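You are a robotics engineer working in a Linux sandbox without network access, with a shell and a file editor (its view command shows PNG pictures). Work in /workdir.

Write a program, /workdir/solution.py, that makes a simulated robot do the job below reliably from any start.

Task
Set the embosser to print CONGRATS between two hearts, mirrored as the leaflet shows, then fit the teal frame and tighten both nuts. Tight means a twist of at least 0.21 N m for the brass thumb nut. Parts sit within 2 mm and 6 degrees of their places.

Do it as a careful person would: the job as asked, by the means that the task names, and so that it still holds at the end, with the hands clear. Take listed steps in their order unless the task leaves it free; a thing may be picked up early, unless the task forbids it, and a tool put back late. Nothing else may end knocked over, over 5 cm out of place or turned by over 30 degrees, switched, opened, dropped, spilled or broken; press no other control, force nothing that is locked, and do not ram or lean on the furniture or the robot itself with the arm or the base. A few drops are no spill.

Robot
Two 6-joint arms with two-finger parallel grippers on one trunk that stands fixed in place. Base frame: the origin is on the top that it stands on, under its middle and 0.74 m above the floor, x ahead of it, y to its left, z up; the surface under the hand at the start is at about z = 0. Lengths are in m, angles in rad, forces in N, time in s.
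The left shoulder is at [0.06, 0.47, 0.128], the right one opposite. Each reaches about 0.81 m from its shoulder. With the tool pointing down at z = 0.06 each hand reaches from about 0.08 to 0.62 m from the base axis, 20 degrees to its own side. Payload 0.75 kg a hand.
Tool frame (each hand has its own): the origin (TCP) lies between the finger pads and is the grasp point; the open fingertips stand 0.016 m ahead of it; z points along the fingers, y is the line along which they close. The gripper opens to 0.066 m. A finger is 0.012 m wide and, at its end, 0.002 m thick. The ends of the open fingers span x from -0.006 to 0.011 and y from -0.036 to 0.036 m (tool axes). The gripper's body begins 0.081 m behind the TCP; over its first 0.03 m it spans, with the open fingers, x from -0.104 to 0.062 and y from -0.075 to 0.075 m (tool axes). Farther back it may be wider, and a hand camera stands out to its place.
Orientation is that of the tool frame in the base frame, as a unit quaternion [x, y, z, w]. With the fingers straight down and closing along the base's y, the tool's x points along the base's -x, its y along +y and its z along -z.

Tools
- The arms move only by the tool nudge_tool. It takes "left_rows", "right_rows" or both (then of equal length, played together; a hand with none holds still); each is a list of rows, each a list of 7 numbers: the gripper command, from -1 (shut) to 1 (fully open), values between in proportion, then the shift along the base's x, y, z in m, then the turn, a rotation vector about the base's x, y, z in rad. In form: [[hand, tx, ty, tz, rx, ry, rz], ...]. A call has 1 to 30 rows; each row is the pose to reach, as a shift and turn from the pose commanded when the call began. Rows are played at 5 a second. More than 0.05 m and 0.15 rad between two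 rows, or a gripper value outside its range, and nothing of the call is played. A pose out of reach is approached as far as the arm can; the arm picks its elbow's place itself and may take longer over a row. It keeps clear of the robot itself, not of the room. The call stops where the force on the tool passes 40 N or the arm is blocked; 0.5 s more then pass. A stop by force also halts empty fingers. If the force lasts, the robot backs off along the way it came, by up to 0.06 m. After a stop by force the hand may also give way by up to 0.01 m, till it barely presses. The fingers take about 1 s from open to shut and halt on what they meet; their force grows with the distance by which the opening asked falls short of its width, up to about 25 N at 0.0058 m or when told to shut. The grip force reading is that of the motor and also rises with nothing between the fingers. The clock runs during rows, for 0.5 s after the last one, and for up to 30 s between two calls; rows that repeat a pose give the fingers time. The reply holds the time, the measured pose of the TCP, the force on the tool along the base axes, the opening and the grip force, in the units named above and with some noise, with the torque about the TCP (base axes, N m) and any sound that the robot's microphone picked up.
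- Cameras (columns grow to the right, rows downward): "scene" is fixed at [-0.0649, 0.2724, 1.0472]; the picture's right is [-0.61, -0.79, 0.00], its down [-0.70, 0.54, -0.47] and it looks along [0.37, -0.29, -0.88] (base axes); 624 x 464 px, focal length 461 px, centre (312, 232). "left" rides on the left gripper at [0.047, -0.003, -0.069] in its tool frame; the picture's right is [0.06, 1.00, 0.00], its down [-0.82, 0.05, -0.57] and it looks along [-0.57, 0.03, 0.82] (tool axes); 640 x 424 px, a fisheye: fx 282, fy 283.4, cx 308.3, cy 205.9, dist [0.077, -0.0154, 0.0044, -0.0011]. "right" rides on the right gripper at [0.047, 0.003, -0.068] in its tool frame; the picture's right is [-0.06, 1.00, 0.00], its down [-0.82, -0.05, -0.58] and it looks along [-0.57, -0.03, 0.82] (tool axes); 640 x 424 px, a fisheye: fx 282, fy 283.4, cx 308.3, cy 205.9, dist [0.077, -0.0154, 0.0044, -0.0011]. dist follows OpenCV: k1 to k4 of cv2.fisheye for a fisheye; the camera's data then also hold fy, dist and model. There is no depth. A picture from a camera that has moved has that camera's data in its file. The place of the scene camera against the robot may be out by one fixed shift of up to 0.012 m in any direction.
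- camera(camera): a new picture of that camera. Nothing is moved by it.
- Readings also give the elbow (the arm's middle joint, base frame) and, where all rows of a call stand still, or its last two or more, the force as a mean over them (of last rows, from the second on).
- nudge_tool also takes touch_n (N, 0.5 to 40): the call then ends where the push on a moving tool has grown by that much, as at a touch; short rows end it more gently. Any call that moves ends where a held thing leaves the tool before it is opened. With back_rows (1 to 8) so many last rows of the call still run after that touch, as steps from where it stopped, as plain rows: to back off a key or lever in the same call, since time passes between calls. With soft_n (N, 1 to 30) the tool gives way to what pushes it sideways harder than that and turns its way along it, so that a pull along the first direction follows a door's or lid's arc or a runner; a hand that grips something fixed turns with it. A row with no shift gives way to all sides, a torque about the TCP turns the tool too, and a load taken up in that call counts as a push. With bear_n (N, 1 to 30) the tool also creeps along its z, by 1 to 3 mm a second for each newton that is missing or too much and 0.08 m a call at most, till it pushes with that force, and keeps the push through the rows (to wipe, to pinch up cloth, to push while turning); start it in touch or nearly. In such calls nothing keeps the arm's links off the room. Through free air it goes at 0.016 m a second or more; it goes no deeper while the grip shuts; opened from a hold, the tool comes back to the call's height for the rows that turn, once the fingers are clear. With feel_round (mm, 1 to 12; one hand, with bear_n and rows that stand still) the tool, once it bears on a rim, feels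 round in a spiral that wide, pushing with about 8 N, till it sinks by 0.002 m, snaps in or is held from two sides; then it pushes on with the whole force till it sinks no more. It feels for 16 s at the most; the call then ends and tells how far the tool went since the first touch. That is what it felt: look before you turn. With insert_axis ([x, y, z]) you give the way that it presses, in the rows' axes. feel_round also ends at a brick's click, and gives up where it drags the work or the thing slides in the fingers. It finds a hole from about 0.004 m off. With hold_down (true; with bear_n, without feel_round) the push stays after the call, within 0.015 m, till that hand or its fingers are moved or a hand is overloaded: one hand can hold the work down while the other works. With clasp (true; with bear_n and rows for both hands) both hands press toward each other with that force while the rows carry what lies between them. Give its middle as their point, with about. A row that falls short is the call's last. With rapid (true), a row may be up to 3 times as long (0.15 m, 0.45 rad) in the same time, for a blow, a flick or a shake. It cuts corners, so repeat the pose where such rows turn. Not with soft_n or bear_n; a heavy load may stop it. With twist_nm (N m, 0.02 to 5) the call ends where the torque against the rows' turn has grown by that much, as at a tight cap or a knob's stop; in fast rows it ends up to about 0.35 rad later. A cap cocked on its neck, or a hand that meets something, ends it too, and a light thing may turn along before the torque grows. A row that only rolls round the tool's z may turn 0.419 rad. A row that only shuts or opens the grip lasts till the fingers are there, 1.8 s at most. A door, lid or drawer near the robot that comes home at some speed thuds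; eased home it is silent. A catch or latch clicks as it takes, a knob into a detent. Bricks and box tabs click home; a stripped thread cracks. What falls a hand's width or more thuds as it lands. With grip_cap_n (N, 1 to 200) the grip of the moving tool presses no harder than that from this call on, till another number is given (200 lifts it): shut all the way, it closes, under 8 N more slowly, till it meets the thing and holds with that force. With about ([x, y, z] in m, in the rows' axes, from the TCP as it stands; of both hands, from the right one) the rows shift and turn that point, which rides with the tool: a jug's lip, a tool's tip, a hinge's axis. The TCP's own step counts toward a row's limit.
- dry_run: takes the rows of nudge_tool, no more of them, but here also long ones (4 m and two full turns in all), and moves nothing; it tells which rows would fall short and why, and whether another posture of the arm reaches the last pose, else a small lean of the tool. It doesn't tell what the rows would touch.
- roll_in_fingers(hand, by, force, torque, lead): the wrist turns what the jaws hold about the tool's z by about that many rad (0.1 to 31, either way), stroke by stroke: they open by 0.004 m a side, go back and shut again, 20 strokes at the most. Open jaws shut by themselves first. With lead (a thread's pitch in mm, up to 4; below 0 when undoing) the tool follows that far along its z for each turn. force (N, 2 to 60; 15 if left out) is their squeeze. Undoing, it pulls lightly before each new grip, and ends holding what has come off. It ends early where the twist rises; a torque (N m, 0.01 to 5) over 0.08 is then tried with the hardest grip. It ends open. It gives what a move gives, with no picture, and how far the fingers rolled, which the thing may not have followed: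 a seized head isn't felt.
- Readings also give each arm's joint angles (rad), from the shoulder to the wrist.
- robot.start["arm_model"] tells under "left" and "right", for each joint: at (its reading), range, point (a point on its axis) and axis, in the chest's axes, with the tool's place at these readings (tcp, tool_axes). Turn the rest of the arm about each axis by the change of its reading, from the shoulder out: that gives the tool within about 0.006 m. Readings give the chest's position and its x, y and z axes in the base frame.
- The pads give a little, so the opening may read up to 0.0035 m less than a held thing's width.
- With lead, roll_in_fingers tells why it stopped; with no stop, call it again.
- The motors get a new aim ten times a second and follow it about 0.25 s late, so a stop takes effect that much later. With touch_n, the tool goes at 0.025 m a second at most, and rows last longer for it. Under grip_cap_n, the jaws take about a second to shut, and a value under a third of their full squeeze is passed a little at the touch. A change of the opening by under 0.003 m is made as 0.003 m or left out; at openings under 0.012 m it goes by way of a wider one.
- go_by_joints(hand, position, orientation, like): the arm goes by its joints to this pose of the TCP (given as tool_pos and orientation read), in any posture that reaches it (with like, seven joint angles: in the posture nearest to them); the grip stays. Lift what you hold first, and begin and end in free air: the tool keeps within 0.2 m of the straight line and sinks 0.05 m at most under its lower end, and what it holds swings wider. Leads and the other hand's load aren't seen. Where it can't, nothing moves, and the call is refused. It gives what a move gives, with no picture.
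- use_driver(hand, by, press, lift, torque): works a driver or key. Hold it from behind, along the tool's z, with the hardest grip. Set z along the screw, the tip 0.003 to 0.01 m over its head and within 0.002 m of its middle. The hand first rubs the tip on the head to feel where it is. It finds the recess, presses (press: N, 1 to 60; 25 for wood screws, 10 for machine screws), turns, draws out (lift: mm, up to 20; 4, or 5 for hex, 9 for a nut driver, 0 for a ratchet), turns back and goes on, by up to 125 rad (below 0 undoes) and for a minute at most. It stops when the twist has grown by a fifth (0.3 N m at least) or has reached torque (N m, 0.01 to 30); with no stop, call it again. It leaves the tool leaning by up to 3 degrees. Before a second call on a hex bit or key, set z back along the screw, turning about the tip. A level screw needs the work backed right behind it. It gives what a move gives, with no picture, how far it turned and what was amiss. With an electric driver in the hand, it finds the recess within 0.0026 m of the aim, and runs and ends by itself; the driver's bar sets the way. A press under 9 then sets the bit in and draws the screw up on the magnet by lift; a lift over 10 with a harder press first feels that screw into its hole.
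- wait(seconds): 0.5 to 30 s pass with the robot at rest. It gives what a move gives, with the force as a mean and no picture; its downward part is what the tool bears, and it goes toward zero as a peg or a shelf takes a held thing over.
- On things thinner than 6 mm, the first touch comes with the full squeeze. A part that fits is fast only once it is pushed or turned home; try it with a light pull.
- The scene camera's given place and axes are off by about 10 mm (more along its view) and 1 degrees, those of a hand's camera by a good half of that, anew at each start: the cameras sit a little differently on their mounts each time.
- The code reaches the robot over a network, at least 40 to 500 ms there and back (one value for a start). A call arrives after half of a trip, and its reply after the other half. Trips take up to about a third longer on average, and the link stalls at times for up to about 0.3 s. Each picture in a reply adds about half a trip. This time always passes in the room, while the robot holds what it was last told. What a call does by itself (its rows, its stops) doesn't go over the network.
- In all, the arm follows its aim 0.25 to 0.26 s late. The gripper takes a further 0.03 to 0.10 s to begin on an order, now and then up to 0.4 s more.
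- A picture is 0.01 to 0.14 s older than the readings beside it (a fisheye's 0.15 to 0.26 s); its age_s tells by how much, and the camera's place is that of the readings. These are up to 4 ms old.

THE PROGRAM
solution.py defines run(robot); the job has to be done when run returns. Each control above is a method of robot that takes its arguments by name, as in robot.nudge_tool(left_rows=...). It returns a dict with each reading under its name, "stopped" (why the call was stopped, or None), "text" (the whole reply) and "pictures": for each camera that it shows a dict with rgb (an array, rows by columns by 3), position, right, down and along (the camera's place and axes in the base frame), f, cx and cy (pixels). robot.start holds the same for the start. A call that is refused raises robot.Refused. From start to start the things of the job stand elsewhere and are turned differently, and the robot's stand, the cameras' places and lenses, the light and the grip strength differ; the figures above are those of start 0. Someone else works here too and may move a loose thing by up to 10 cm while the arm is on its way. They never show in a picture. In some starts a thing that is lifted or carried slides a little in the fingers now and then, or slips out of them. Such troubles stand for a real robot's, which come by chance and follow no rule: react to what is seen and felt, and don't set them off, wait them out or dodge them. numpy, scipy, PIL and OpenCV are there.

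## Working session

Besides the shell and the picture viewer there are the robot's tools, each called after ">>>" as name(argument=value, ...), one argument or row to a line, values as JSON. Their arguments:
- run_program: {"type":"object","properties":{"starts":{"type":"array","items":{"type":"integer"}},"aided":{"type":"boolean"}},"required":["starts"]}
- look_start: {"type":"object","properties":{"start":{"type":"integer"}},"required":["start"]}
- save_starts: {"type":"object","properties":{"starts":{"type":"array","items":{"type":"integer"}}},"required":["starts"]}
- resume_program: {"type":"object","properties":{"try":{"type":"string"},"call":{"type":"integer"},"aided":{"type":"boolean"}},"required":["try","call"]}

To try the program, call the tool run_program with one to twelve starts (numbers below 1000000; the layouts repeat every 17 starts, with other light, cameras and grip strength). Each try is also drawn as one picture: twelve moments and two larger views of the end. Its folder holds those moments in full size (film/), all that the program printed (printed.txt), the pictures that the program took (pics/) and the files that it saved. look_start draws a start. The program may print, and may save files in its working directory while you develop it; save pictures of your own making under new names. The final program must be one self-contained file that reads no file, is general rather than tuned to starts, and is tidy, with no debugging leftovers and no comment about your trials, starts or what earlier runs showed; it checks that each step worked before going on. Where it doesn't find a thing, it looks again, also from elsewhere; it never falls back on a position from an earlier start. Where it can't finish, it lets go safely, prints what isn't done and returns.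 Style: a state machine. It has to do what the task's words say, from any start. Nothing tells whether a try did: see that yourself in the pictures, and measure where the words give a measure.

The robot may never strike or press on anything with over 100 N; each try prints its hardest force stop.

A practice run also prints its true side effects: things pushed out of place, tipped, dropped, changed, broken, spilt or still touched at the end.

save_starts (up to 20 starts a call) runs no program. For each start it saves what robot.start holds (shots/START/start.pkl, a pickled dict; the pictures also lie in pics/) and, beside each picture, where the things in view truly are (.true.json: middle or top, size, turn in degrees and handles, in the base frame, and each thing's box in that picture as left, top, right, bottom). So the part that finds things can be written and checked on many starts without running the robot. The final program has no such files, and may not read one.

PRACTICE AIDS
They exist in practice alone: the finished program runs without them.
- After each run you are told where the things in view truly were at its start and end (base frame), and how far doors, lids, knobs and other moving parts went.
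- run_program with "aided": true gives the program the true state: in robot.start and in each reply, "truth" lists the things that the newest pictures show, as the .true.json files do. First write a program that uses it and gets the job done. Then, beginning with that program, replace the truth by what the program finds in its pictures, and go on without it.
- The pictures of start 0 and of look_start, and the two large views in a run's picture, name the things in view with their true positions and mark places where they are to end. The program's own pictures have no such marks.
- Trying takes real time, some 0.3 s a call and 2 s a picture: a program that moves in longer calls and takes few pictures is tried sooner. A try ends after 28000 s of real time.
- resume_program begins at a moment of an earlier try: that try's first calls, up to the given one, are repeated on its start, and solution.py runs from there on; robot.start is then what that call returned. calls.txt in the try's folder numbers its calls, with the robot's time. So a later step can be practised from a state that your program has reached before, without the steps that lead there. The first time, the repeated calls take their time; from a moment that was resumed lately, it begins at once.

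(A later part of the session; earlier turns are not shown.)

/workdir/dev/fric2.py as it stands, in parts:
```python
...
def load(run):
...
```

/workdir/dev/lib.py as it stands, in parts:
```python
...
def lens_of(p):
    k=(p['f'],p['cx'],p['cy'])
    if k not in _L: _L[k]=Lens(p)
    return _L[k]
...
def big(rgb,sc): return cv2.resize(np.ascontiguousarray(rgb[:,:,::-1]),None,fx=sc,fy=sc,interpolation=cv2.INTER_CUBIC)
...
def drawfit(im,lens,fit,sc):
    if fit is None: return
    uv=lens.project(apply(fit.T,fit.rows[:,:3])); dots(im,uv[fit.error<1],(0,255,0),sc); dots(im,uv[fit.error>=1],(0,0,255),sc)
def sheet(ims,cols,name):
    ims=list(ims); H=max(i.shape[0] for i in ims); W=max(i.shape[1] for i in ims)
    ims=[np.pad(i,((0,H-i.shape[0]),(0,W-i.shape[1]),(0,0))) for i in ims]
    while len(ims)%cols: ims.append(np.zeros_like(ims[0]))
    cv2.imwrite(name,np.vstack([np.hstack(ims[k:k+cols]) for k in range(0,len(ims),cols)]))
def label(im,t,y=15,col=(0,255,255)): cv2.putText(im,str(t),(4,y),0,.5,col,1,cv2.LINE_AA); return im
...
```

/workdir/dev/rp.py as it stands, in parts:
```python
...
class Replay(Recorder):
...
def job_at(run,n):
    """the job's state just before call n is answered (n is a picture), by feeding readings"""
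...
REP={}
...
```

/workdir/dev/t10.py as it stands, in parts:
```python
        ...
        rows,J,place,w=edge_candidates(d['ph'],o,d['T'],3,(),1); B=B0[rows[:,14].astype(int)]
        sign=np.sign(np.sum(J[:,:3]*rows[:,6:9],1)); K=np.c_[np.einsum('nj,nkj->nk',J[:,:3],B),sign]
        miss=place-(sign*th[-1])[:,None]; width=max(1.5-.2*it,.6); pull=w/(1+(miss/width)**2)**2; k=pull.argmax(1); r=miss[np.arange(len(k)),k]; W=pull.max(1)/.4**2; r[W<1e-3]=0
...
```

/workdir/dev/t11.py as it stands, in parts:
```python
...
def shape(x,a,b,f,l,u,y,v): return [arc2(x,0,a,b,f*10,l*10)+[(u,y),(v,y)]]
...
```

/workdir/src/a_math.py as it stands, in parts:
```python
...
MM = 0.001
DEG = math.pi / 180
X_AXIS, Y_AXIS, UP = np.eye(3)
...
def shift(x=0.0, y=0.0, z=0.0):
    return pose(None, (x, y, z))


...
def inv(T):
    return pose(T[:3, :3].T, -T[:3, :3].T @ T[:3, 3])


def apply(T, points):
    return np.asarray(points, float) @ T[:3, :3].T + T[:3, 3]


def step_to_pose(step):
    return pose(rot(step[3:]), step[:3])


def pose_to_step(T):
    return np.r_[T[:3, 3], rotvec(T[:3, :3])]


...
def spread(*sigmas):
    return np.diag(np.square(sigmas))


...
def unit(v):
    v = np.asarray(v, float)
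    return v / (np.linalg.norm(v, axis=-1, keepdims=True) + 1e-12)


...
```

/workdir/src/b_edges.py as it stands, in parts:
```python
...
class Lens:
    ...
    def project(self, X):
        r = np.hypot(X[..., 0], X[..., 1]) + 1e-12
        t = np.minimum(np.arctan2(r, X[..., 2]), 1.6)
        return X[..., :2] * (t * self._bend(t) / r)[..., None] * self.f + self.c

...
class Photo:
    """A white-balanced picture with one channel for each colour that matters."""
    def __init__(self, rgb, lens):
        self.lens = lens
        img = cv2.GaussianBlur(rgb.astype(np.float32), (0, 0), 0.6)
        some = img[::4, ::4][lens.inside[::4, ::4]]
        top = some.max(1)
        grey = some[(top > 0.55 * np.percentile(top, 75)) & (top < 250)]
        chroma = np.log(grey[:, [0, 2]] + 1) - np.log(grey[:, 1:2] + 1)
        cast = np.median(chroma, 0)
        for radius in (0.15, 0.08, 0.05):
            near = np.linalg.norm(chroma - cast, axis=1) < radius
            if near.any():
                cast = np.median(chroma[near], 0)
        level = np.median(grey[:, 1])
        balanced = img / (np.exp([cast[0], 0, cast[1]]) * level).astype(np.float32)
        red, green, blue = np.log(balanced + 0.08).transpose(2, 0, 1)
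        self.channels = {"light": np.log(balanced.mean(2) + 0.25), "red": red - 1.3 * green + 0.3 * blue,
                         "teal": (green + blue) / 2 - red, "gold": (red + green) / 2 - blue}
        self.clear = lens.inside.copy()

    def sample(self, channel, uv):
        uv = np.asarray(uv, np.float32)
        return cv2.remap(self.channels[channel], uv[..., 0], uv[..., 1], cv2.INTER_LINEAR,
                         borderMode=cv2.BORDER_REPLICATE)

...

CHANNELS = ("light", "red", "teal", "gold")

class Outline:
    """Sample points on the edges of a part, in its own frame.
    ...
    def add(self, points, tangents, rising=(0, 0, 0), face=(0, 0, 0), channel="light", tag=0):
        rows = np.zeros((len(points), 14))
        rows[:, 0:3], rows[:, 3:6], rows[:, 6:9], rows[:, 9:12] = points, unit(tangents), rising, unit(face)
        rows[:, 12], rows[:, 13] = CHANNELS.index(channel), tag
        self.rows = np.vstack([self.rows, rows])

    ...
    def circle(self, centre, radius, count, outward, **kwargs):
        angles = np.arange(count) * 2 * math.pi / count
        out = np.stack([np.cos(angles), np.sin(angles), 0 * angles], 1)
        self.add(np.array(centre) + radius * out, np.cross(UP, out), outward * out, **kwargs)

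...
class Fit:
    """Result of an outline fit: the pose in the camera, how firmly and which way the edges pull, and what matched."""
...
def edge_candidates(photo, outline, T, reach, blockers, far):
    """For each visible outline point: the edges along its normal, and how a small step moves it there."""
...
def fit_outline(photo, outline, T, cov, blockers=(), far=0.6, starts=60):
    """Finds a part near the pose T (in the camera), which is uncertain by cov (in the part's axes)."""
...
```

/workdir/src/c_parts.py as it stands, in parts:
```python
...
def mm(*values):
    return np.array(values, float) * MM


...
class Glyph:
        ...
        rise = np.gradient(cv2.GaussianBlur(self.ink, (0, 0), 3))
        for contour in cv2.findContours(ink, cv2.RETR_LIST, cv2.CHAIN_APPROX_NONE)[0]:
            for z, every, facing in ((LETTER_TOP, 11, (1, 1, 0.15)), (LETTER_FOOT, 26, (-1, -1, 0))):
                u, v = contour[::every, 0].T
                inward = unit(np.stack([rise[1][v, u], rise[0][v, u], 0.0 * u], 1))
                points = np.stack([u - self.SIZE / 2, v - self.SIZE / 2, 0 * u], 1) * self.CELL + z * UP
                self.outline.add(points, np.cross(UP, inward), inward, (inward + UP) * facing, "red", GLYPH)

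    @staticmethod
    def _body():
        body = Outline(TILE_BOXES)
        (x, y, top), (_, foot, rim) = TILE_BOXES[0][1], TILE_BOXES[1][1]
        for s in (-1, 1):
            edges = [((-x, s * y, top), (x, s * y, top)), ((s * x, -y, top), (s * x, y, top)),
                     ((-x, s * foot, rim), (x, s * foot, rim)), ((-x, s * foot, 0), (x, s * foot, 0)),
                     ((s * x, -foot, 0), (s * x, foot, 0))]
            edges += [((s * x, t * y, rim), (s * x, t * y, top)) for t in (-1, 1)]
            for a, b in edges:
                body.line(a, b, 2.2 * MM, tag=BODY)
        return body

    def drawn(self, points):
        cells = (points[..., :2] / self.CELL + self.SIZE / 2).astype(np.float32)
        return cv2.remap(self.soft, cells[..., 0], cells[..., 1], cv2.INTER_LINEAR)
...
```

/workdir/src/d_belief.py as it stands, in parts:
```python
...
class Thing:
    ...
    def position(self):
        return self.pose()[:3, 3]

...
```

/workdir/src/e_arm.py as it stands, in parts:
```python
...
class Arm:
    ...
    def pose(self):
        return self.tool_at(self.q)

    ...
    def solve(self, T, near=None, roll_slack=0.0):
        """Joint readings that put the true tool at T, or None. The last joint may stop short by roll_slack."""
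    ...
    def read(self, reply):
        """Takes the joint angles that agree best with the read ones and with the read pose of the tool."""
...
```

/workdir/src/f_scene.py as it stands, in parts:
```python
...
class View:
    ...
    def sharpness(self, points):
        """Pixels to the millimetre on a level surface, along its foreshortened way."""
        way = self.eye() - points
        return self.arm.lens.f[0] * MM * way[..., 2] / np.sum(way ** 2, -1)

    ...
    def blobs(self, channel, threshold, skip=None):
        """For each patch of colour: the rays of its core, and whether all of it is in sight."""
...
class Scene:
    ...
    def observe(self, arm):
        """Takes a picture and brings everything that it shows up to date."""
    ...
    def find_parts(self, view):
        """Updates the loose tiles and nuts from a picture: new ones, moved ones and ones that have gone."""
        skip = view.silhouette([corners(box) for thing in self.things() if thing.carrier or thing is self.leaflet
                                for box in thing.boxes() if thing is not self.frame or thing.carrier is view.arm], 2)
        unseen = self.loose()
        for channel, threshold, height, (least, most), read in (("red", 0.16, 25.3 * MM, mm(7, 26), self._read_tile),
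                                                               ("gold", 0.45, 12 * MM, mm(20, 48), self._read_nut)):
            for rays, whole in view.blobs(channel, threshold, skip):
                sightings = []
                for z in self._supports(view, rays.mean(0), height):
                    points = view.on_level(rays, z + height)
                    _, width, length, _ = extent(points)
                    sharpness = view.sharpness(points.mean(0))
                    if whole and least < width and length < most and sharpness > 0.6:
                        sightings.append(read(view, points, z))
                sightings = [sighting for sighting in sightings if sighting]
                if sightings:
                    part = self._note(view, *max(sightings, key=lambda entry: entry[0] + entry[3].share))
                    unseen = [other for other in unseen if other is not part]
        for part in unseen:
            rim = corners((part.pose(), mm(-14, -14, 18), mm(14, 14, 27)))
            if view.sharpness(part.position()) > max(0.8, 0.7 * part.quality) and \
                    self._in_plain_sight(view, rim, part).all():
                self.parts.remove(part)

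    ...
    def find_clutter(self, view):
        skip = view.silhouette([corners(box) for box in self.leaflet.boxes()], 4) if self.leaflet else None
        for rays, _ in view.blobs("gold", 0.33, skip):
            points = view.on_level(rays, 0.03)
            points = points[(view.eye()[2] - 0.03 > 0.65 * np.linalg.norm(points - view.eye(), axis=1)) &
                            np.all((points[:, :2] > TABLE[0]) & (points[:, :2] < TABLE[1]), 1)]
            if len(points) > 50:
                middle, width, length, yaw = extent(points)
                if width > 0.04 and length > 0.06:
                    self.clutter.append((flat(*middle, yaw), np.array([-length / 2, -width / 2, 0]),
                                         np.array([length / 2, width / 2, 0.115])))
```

View /workdir/dev/a.png

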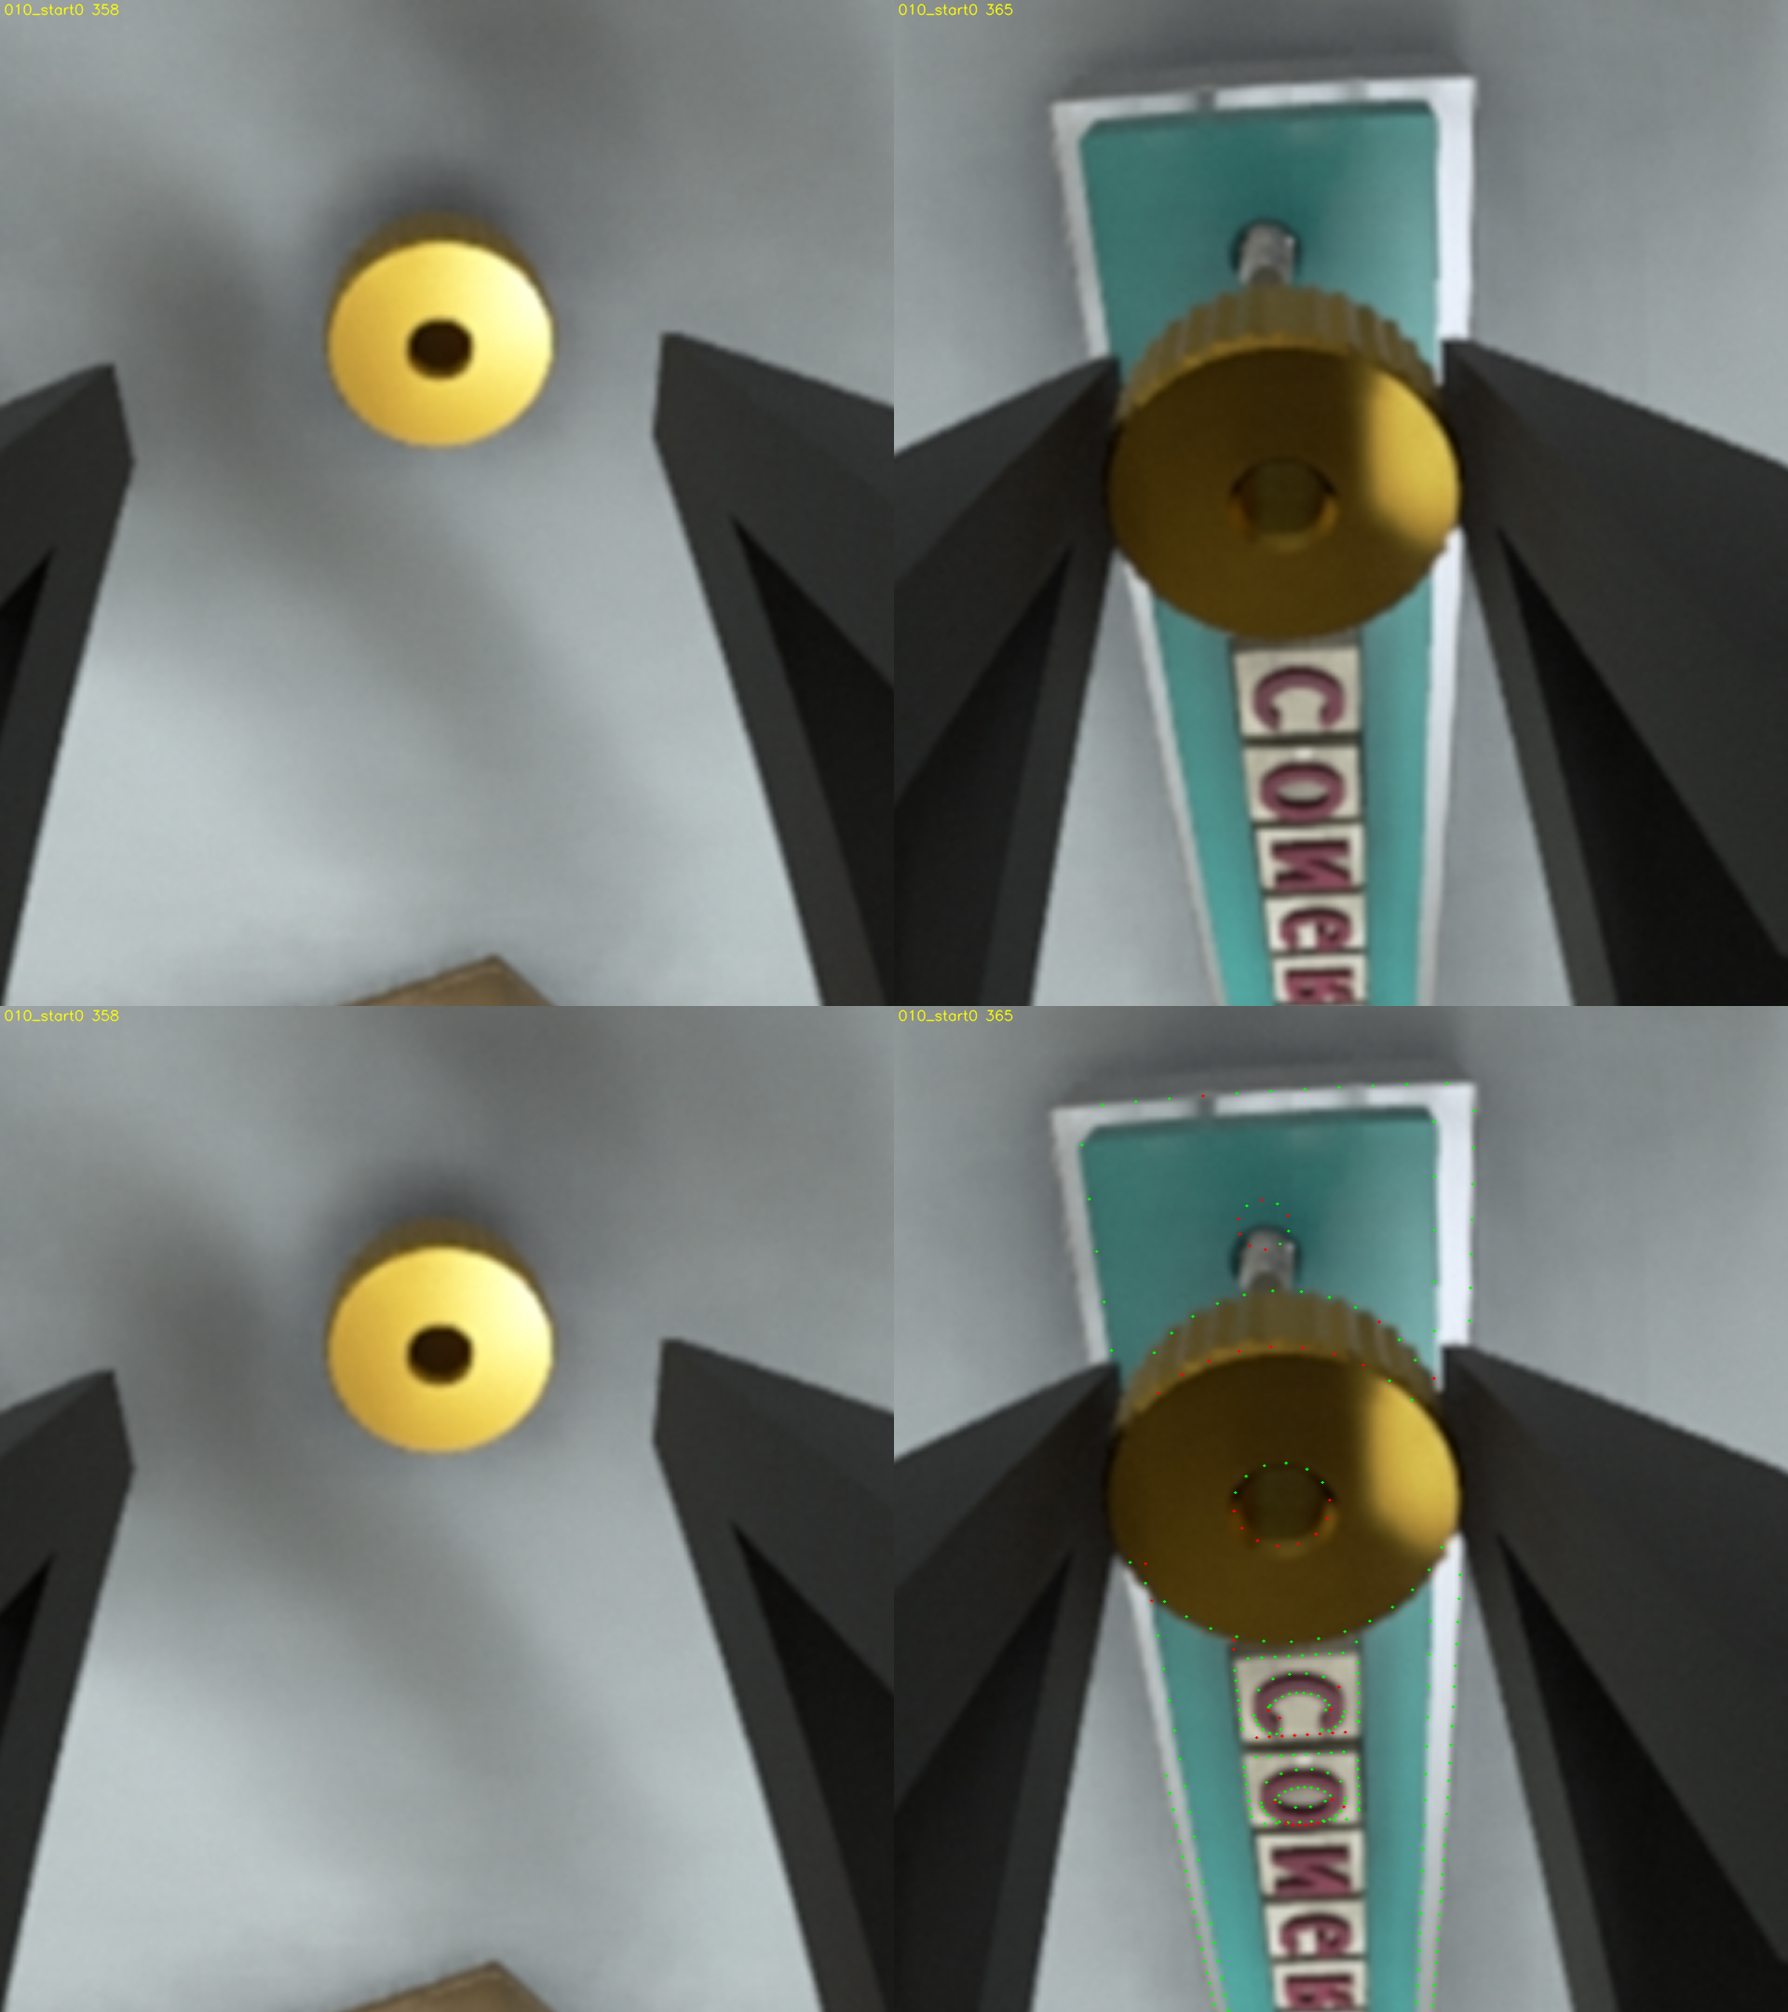

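```bash
cd /workdir; cat > dev/n1.py <<'EOF'
exec(open('/workdir/dev/rp.py').read().split("if __name__")[0])
data=[]
for run in ('010_start0','010_start2','010_start5'):
    for line in open(f'runs/{run}/trace.txt'):
        m=re.match(r'\s+pic (\d+)',line)
        if not m: continue
        n=int(m[1])
        R=REP.get(run) or REP.setdefault(run,Replay(run))
        nuts=[t for t in R.log[n][2].get('truth',[]) if 'nut' in t['name']]
        if not nuts: continue
        if run.endswith('5') and n>130: continue
        job,R,arm=job_at(run,n); sc=job.scene
        v=sc.observe(arm); pic=R.log[n][2]['pictures'][arm.side]
        for t in nuts:
            T=shift(*t['centre'])@shift(z=-.009); Tc=inv(arm.camera.pose())@T
            uv=arm.lens.project(apply(Tc,[0,0,.012]))
            near=[p for p in sc.parts if p.kind=='nut' and np.linalg.norm(p.position()-T[:3,3])<.03]
            seen=[p for p in near if p in v.seen]
            if seen: Tc=inv(arm.camera.pose())@seen[0].pose()
            data.append(dict(run=run,n=n,T=Tc,pic=pic,fingers=np.packbits(v.fingers),seen=bool(seen),held=bool(near and near[0].carrier is arm),sharp=v.sharpness(T[:3,3]),true=t,box=t['box'],side=arm.side,mount=arm.camera.local,cam=arm.camera.pose()))
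pickle.dump(data,open('dev/nuts.pkl','wb')); print(len(data))
EOF
time python3 dev/n1.py
cat > dev/n2.py <<'EOF'
exec(open('/workdir/dev/rp.py').read().split("if __name__")[0])
D=[d for d in pickle.load(open('dev/nuts.pkl','rb')) if d['sharp']>.6 and d['true']['centre'][2]<.012]
ims=[]
for d in D:
    rgb=cv2.imdecode(d['pic']['rgb'],1); l,t,r,b=d['box']; c=np.array([(l+r)//2,(t+b)//2]); h=max(r-l,b-t)*2//3+6
    if not(20<c[0]<620 and 15<c[1]<410): continue
    im=np.pad(rgb,((99,99),(99,99),(0,0)))[c[1]+99-h:c[1]+99+h,c[0]+99-h:c[0]+99+h]
    im=cv2.resize(im[:,:,::-1],(160,160),interpolation=cv2.INTER_CUBIC); label(im,f"{d['run'][-1]}:{d['n']} {d['sharp']:.1f}",col=(0,255,0) if d['seen'] else (0,0,255)); ims.append(im)
print(len(ims)); sheet(ims[:110],11,'dev/a.png')
EOF
python3 dev/n2.py
```

```text
Traceback (most recent call last):
  File "/workdir/dev/n1.py", line 20, in <module>
    data.append(dict(run=run,n=n,T=Tc,pic=pic,fingers=np.packbits(v.fingers),seen=bool(seen),held=bool(near and near[0].carrier is arm),sharp=v.sharpness(T[:3,3]),true=t,box=t['box'],side=arm.side,mount=arm.camera.local,cam=arm.camera.pose()))
                                                                                                                                                                              ~^^^^^^^
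KeyError: 'box'

real	0m1.057s
user	0m1.121s
sys	0m0.128s
Traceback (most recent call last):
  File "/workdir/dev/n2.py", line 2, in <module>
    D=[d for d in pickle.load(open('dev/nuts.pkl','rb')) if d['sharp']>.6 and d['true']['centre'][2]<.012]
                              ~~~~^^^^^^^^^^^^^^^^^^^^^
FileNotFoundError: [Errno 2] No such file or directory: 'dev/nuts.pkl'
```

View /workdir/dev/a.png

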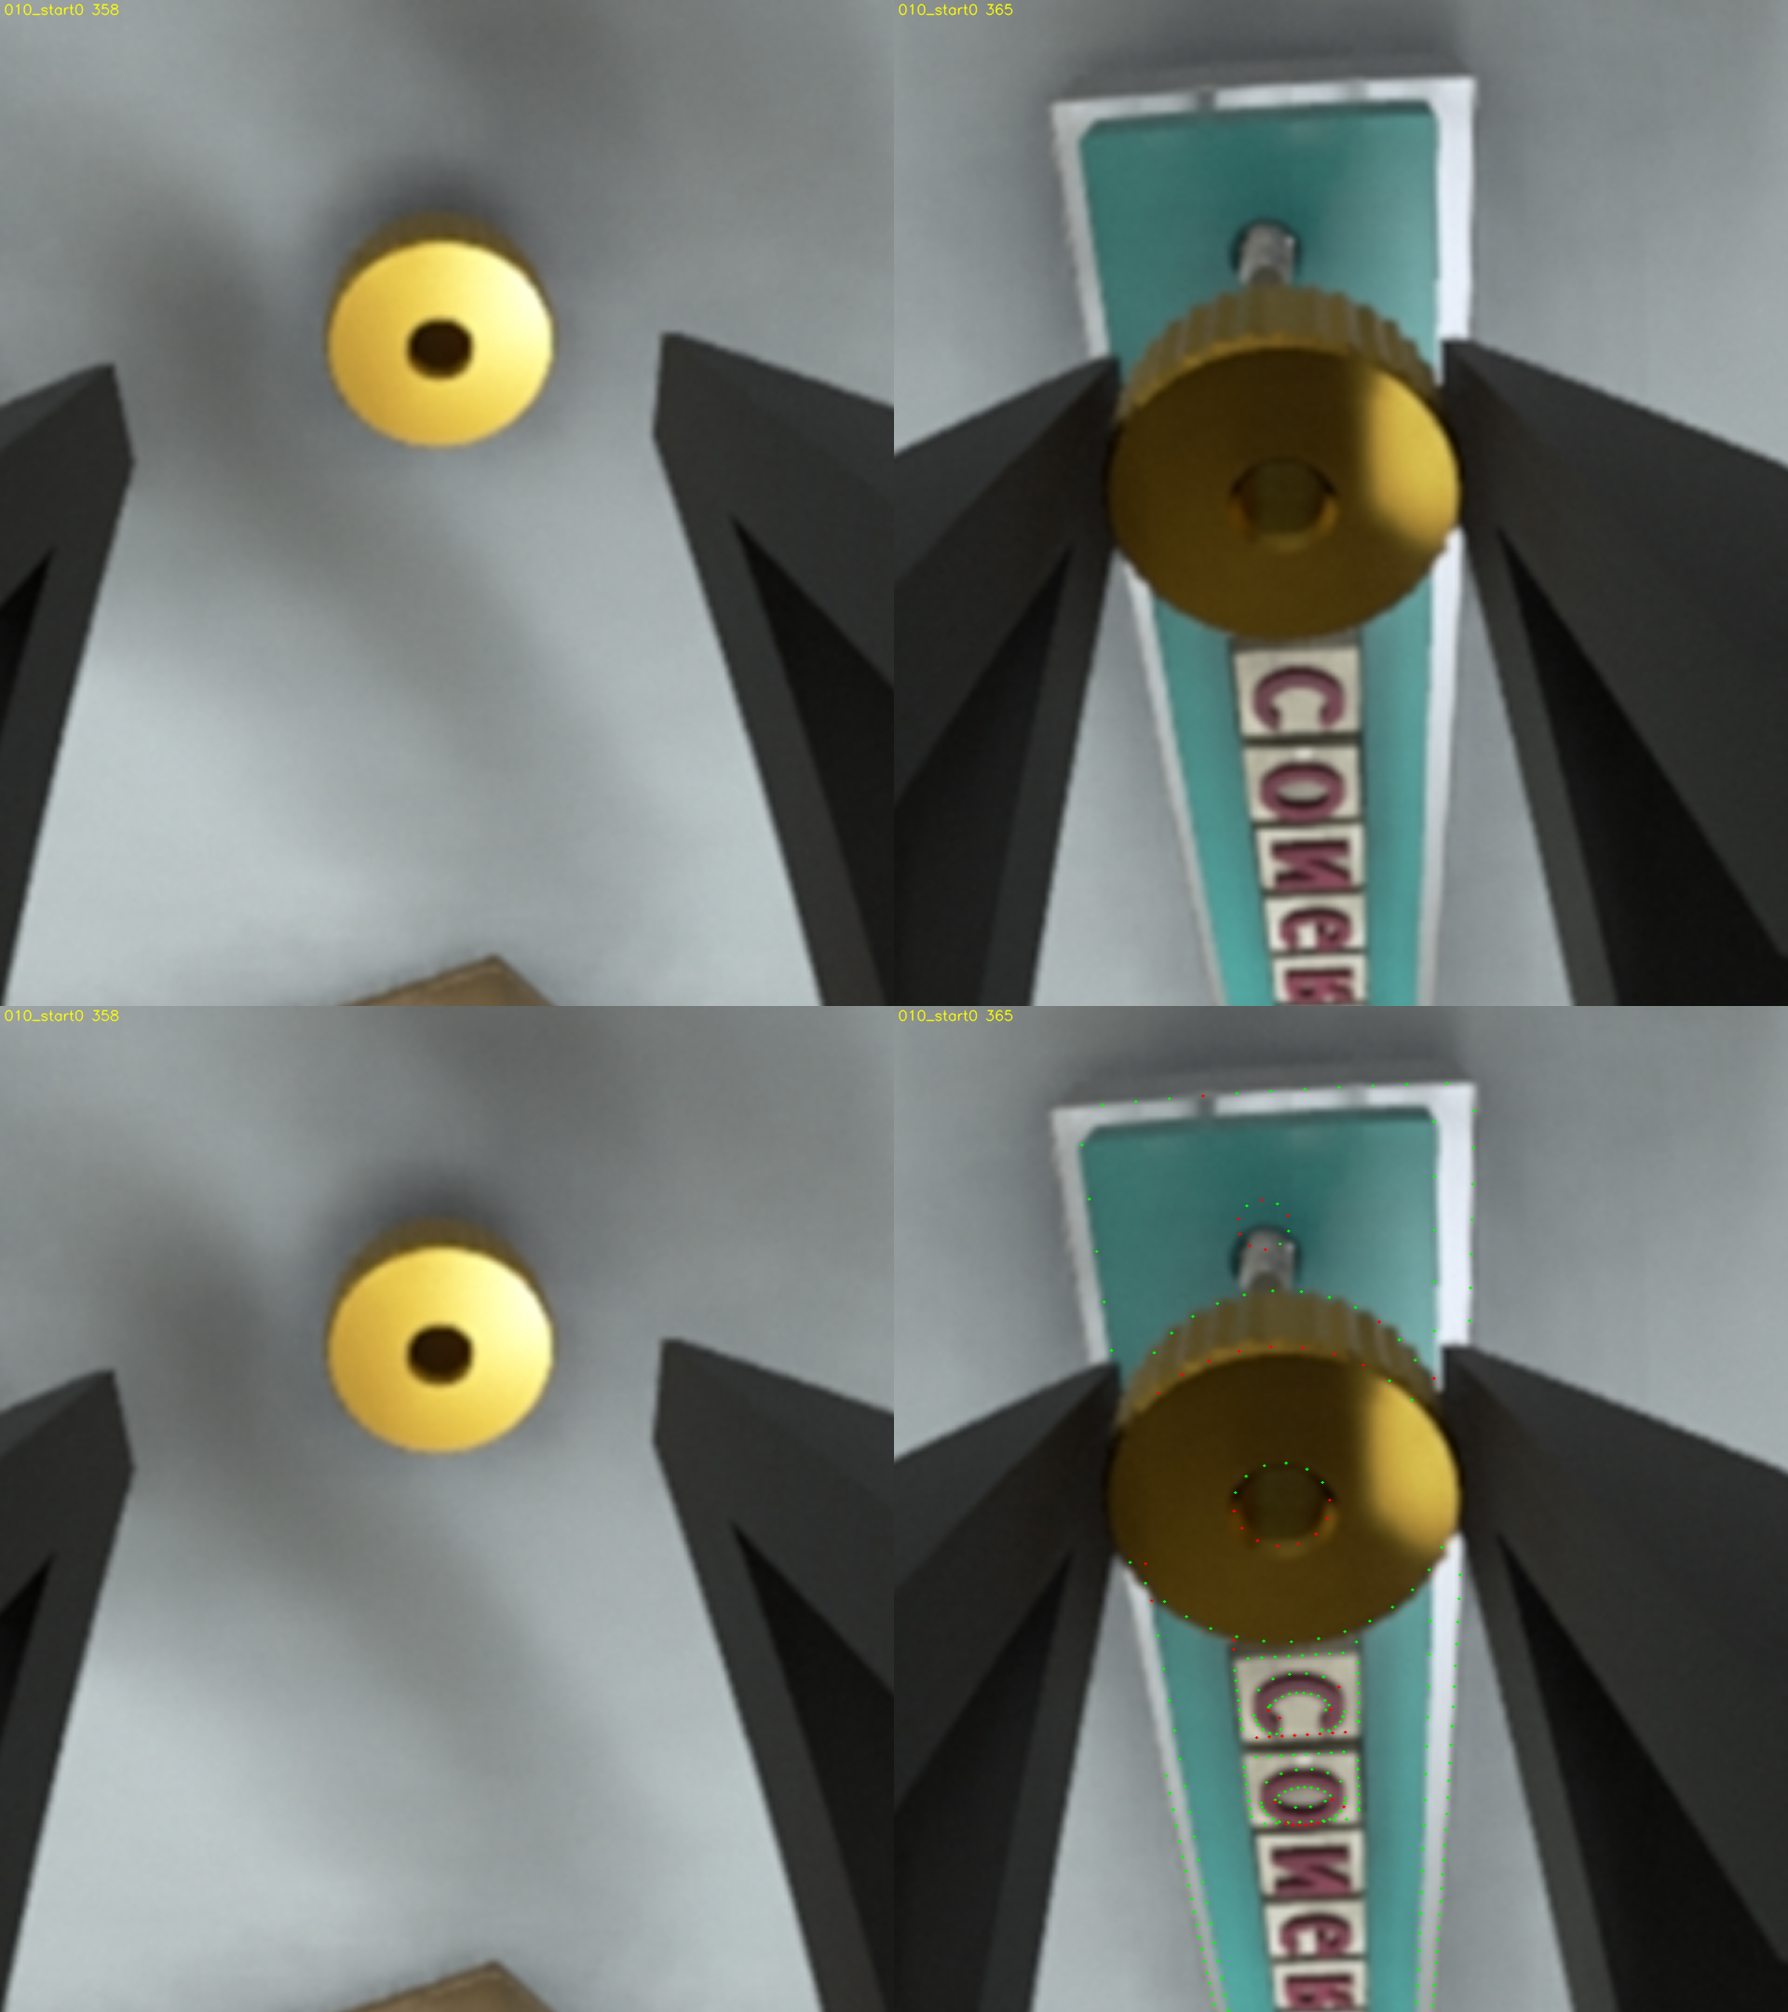

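```bash
cd /workdir; sed -i "s/box=t\['box'\],/uv=uv,/" dev/n1.py; time python3 dev/n1.py
sed -i "s/l,t,r,b=d\['box'\]; c=np.array(\[(l+r)\/\/2,(t+b)\/\/2\]); h=max(r-l,b-t)\*2\/\/3+6/c=d['uv'].round().astype(int); h=min(98,int(282*.026\/np.linalg.norm(d['T'][:3,3])))/" dev/n2.py; python3 dev/n2.py
```

```text
536
81
real	1m58.709s
user	1m56.560s
sys	0m2.922s
```

View /workdir/dev/a.png

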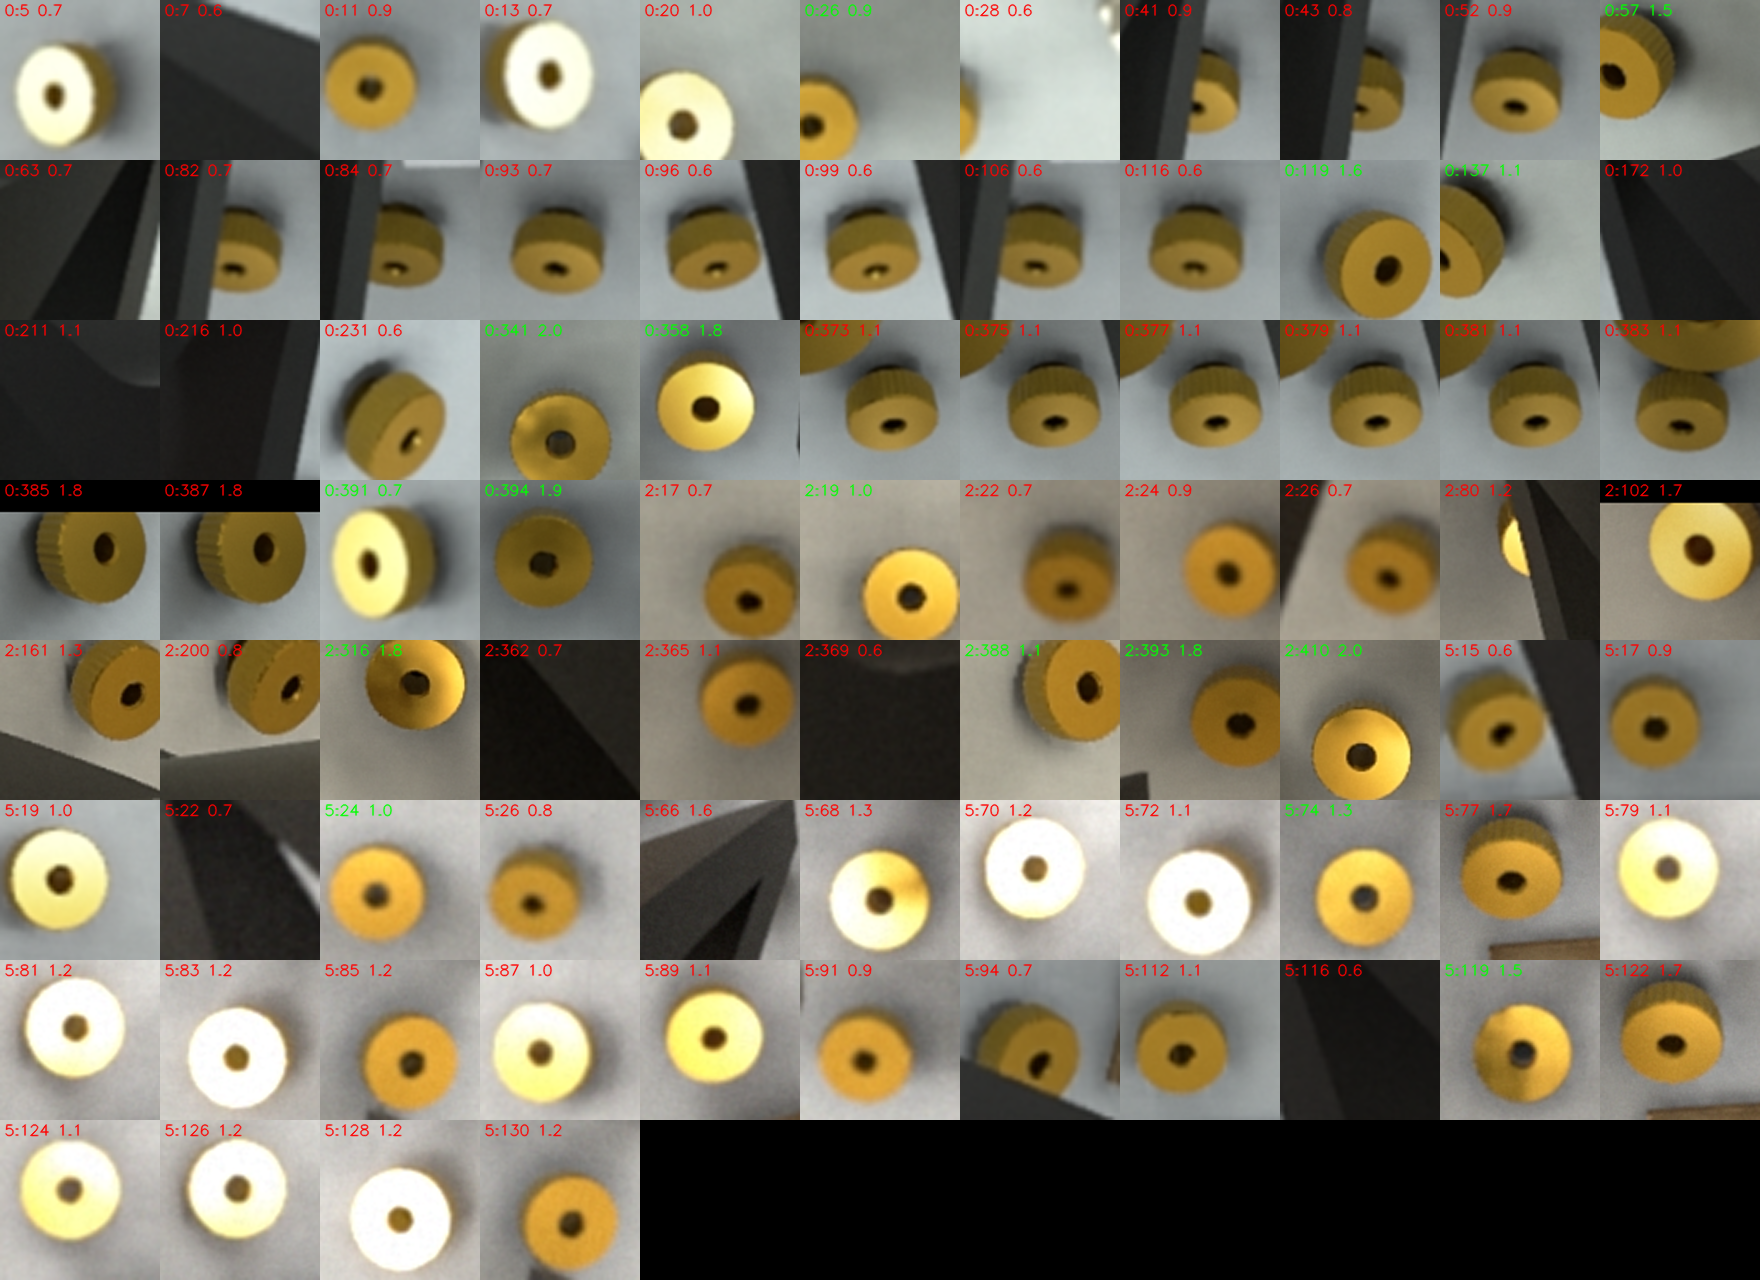

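```bash
cd /workdir; python3 - <<'EOF'
import re
p='src/b_edges.py'; s=open(p).read()
s=s.replace('''        self.channels = {"light": np.log(balanced.mean(2) + 0.25), "red": red - 1.3 * green + 0.3 * blue,
                         "teal": (green + blue) / 2 - red, "gold": (red + green) / 2 - blue}
''','''        yellow = (red + green) / 2 - blue
        self.channels = {"light": np.log(balanced.mean(2) + 0.25), "red": red - 1.3 * green + 0.3 * blue,
                         "teal": (green + blue) / 2 - red, "yellow": yellow,
                         "brass": np.maximum(yellow, 0.9 * self._glare(img) - 0.1)}
''')
s=s.replace('''    def sample(self, channel, uv):''','''    @staticmethod
    def _glare(img):
        """Where polished brass may be too bright to show its colour: small patches that are burnt out."""
        bright = img[..., :2].min(2)
        around = cv2.resize(cv2.medianBlur(bright[::8, ::8].astype(np.uint8), 17), bright.shape[::-1])
        return np.clip((bright - 236) / 14, 0, 1) * (around < 232)

    def sample(self, channel, uv):''')
s=s.replace('CHANNELS = ("light", "red", "teal", "gold")','CHANNELS = ("light", "red", "teal", "brass")')
open(p,'w').write(s)
p='src/c_parts.py'; s=open(p).read(); s=s.replace('"gold"','"brass"'); open(p,'w').write(s)
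p='src/f_scene.py'; s=open(p).read(); s=s.replace('("gold", 0.45','("brass", 0.45').replace('view.blobs("gold"','view.blobs("yellow"'); open(p,'w').write(s)
EOF
cat > dev/n3.py <<'EOF'
exec(open('/workdir/dev/rp.py').read().split("if __name__")[0])
import copy
D=[d for d in pickle.load(open('dev/nuts.pkl','rb')) if d['sharp']>.85 and (d['true']['centre'][2]<.012 or d['held'] or d['true']['centre'][2]<.047) and d['true']['tilt']<3]
names='rim_r rim_z near_r low_r low_z bore'.split()
def outline(th):
    nut=Outline([(mm(-9.5,-9.5,0),mm(9.5,9.5,17))]); a=np.arange(48)*7.5*DEG; out=np.stack([np.cos(a),np.sin(a),0*a],1); al=np.cross(UP,out)
    nut.add((.0139+th[0])*out+(.0175+th[1])*UP,al,-out,.15*UP-out,'brass',1)
    nut.add((.0135+th[2])*out+.018*UP,al,0,out-.15*UP,'light',2)
    nut.add((.0139+th[3])*out+(.006+th[4])*UP,al,-out,out-.1*UP,'brass',4)
    nut.circle(.018*UP,.0036+th[5],16,0,tag=3); return nut
def basis(rows):
    p=rows[:,:3]; o=unit(p*[1,1,0]); B=np.zeros((len(rows),len(names),3)); t=rows[:,13]
    B[t==1,0]=o[t==1]; B[t==1,1,2]=1; B[t==2,2]=o[t==2]; B[t==4,3]=o[t==4]; B[t==4,4,2]=1; B[t==3,5]=o[t==3]; return B
th=np.zeros(len(names)+1); E=[]
for d in D:
    rgb=cv2.imdecode(d['pic']['rgb'],1); d['pic']=dict(d['pic'],rgb=rgb)
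    ph=Photo(rgb,lens_of(d['pic'])); ph.clear&=~np.unpackbits(d['fingers']).reshape(424,640).astype(bool)
    ph.channels={k:ph.channels[k] for k in ('light','brass')}
    d['cov']=spread(*mm(8,8,.5),.004,.004,.001) if not d['held'] else spread(*mm(1.5,1.5,.7),.01,.01,.001)
    f=fit_outline(ph,outline(th),d['T'],d['cov'],starts=300)
    if f is None or f.share<.55 or f.count<38: continue
    glare=(ph.sample('light',ph.lens.project(apply(f.T,[[[.008,0,.018],[-.008,0,.018],[0,.008,.018],[0,-.008,.018]]]))).max()>.42)
    if glare: continue
    d['T0']=d['T']; d['T']=f.T; d['ph']=ph; E.append(d)
D=E; print(len(D))
for it in range(8):
    A=np.diag(1/np.r_[[1*MM]*len(names),.3]**2); b=-A@th; keep=[]
    for d in D:
        o=outline(th)
        rows,J,place,w=edge_candidates(d['ph'],o,d['T'],3,(),1); B=basis(rows)
        sign=np.sign(np.sum(J[:,:3]*rows[:,6:9],1)); K=np.c_[np.einsum('nj,nkj->nk',J[:,:3],B),sign]
        miss=place-(sign*th[-1])[:,None]; width=max(1.5-.2*it,.6); pull=w/(1+(miss/width)**2)**2; k=pull.argmax(1); r=miss[np.arange(len(k)),k]; W=pull.max(1)/.4**2; r[W<1e-3]=0
        P=np.linalg.inv(d['cov']); Hpp=J.T@(W[:,None]*J)+P; Hpk=J.T@(W[:,None]*K); gp=J.T@(W*r)-P@pose_to_step(inv(d['T0'])@d['T'])
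        A+=K.T@(W[:,None]*K)-Hpk.T@np.linalg.solve(Hpp,Hpk); b+=K.T@(W*r)-Hpk.T@np.linalg.solve(Hpp,gp); keep.append((Hpp,Hpk,gp)); d['fit']=Fit(d['T'],0,0,rows,np.abs(r)+(W<1e-3)*9)
    dth=np.linalg.solve(A,b); th+=dth
    for d,(Hpp,Hpk,gp) in zip(D,keep): d['T']=d['T']@step_to_pose(np.linalg.solve(Hpp,gp-Hpk@dth))
    print(dict(zip(names+['dil'],np.r_[th[:-1]*1e3,th[-1]].round(2).tolist())))
print(np.sqrt(np.diag(np.linalg.inv(A)))*1e3)
ims=[]
for d in sorted(D,key=lambda d:np.linalg.norm(d['T'][:3,3]))[:40]:
    sc=int(np.linalg.norm(d['T'][:3,3])/.02)
    im=big(d['pic']['rgb'],sc); lens=d['ph'].lens; drawfit(im,lens,d['fit'],sc); c=(lens.project(apply(d['T'],[0,0,.013]))*sc).astype(int); im=np.pad(im,((300,300),(300,300),(0,0)))[c[1]+40:c[1]+560,c[0]+40:c[0]+560]
    ims.append(label(cv2.resize(im,(300,300),interpolation=cv2.INTER_AREA),f"{d['run'][-1]}:{d['n']} {d['fit'].count}/{len(d['fit'].error)} {d['held']}"))
sheet(ims[:36],6,'dev/a.png')
EOF
time python3 dev/n3.py
```

```text
51
{'rim_r': 0.04, 'rim_z': 0.19, 'near_r': -0.08, 'low_r': -0.35, 'low_z': -0.08, 'bore': -0.08, 'dil': 0.46}
{'rim_r': 0.13, 'rim_z': 0.35, 'near_r': -0.12, 'low_r': -0.38, 'low_z': -0.0, 'bore': -0.14, 'dil': 0.72}
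{'rim_r': 0.19, 'rim_z': 0.47, 'near_r': -0.15, 'low_r': -0.33, 'low_z': 0.1, 'bore': -0.19, 'dil': 0.89}
{'rim_r': 0.24, 'rim_z': 0.54, 'near_r': -0.17, 'low_r': -0.27, 'low_z': 0.2, 'bore': -0.22, 'dil': 1.01}
{'rim_r': 0.27, 'rim_z': 0.57, 'near_r': -0.18, 'low_r': -0.2, 'low_z': 0.31, 'bore': -0.24, 'dil': 1.11}
{'rim_r': 0.3, 'rim_z': 0.59, 'near_r': -0.18, 'low_r': -0.12, 'low_z': 0.44, 'bore': -0.25, 'dil': 1.17}
{'rim_r': 0.32, 'rim_z': 0.61, 'near_r': -0.19, 'low_r': -0.07, 'low_z': 0.56, 'bore': -0.25, 'dil': 1.22}
{'rim_r': 0.33, 'rim_z': 0.63, 'near_r': -0.19, 'low_r': -0.03, 'low_z': 0.62, 'bore': -0.26, 'dil': 1.27}
[ 0.   0.   0.   0.   0.1  0.  60.4]
real	0m11.308s
user	0m11.035s
sys	0m1.108s
```

```bash
cd /workdir; python3 - <<'EOF'
p='src/b_edges.py'; s=open(p).read()
s=s.replace('''        yellow = (red + green) / 2 - blue
''','''        yellow, glare = (red + green) / 2 - blue, self._glare(img)
''')
s=s.replace('''                         "teal": (green + blue) / 2 - red, "yellow": yellow,
                         "brass": np.maximum(yellow, 0.9 * self._glare(img) - 0.1)}
''','''                         "teal": (green + blue) / 2 - red, "yellow": yellow,
                         "yellow or glare": np.maximum(yellow, 0.9 * glare - 0.1),
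                         "brass": np.maximum(balanced @ np.float32([0.6, 0.4, -1]), 1.4 * glare - 1)}
''')
open(p,'w').write(s)
p='src/f_scene.py'; s=open(p).read(); s=s.replace('("brass", 0.45','("yellow or glare", 0.42'); open(p,'w').write(s)
EOF
time python3 dev/n3.py
```

```text
56
{'rim_r': 0.12, 'rim_z': 0.3, 'near_r': -0.01, 'low_r': -0.04, 'low_z': 0.33, 'bore': -0.05, 'dil': 0.55}
{'rim_r': 0.19, 'rim_z': 0.47, 'near_r': -0.02, 'low_r': 0.12, 'low_z': 0.94, 'bore': -0.1, 'dil': 0.75}
{'rim_r': 0.22, 'rim_z': 0.61, 'near_r': -0.07, 'low_r': 0.18, 'low_z': 1.12, 'bore': -0.16, 'dil': 0.82}
{'rim_r': 0.2, 'rim_z': 0.69, 'near_r': -0.12, 'low_r': 0.17, 'low_z': 1.21, 'bore': -0.21, 'dil': 0.82}
{'rim_r': 0.2, 'rim_z': 0.72, 'near_r': -0.15, 'low_r': 0.18, 'low_z': 1.24, 'bore': -0.24, 'dil': 0.83}
{'rim_r': 0.2, 'rim_z': 0.73, 'near_r': -0.16, 'low_r': 0.19, 'low_z': 1.25, 'bore': -0.26, 'dil': 0.84}
{'rim_r': 0.21, 'rim_z': 0.73, 'near_r': -0.17, 'low_r': 0.19, 'low_z': 1.27, 'bore': -0.27, 'dil': 0.84}
{'rim_r': 0.21, 'rim_z': 0.74, 'near_r': -0.17, 'low_r': 0.19, 'low_z': 1.28, 'bore': -0.28, 'dil': 0.84}
[ 0.   0.   0.   0.   0.1  0.  55.4]
real	0m11.202s
user	0m11.022s
sys	0m0.937s
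```

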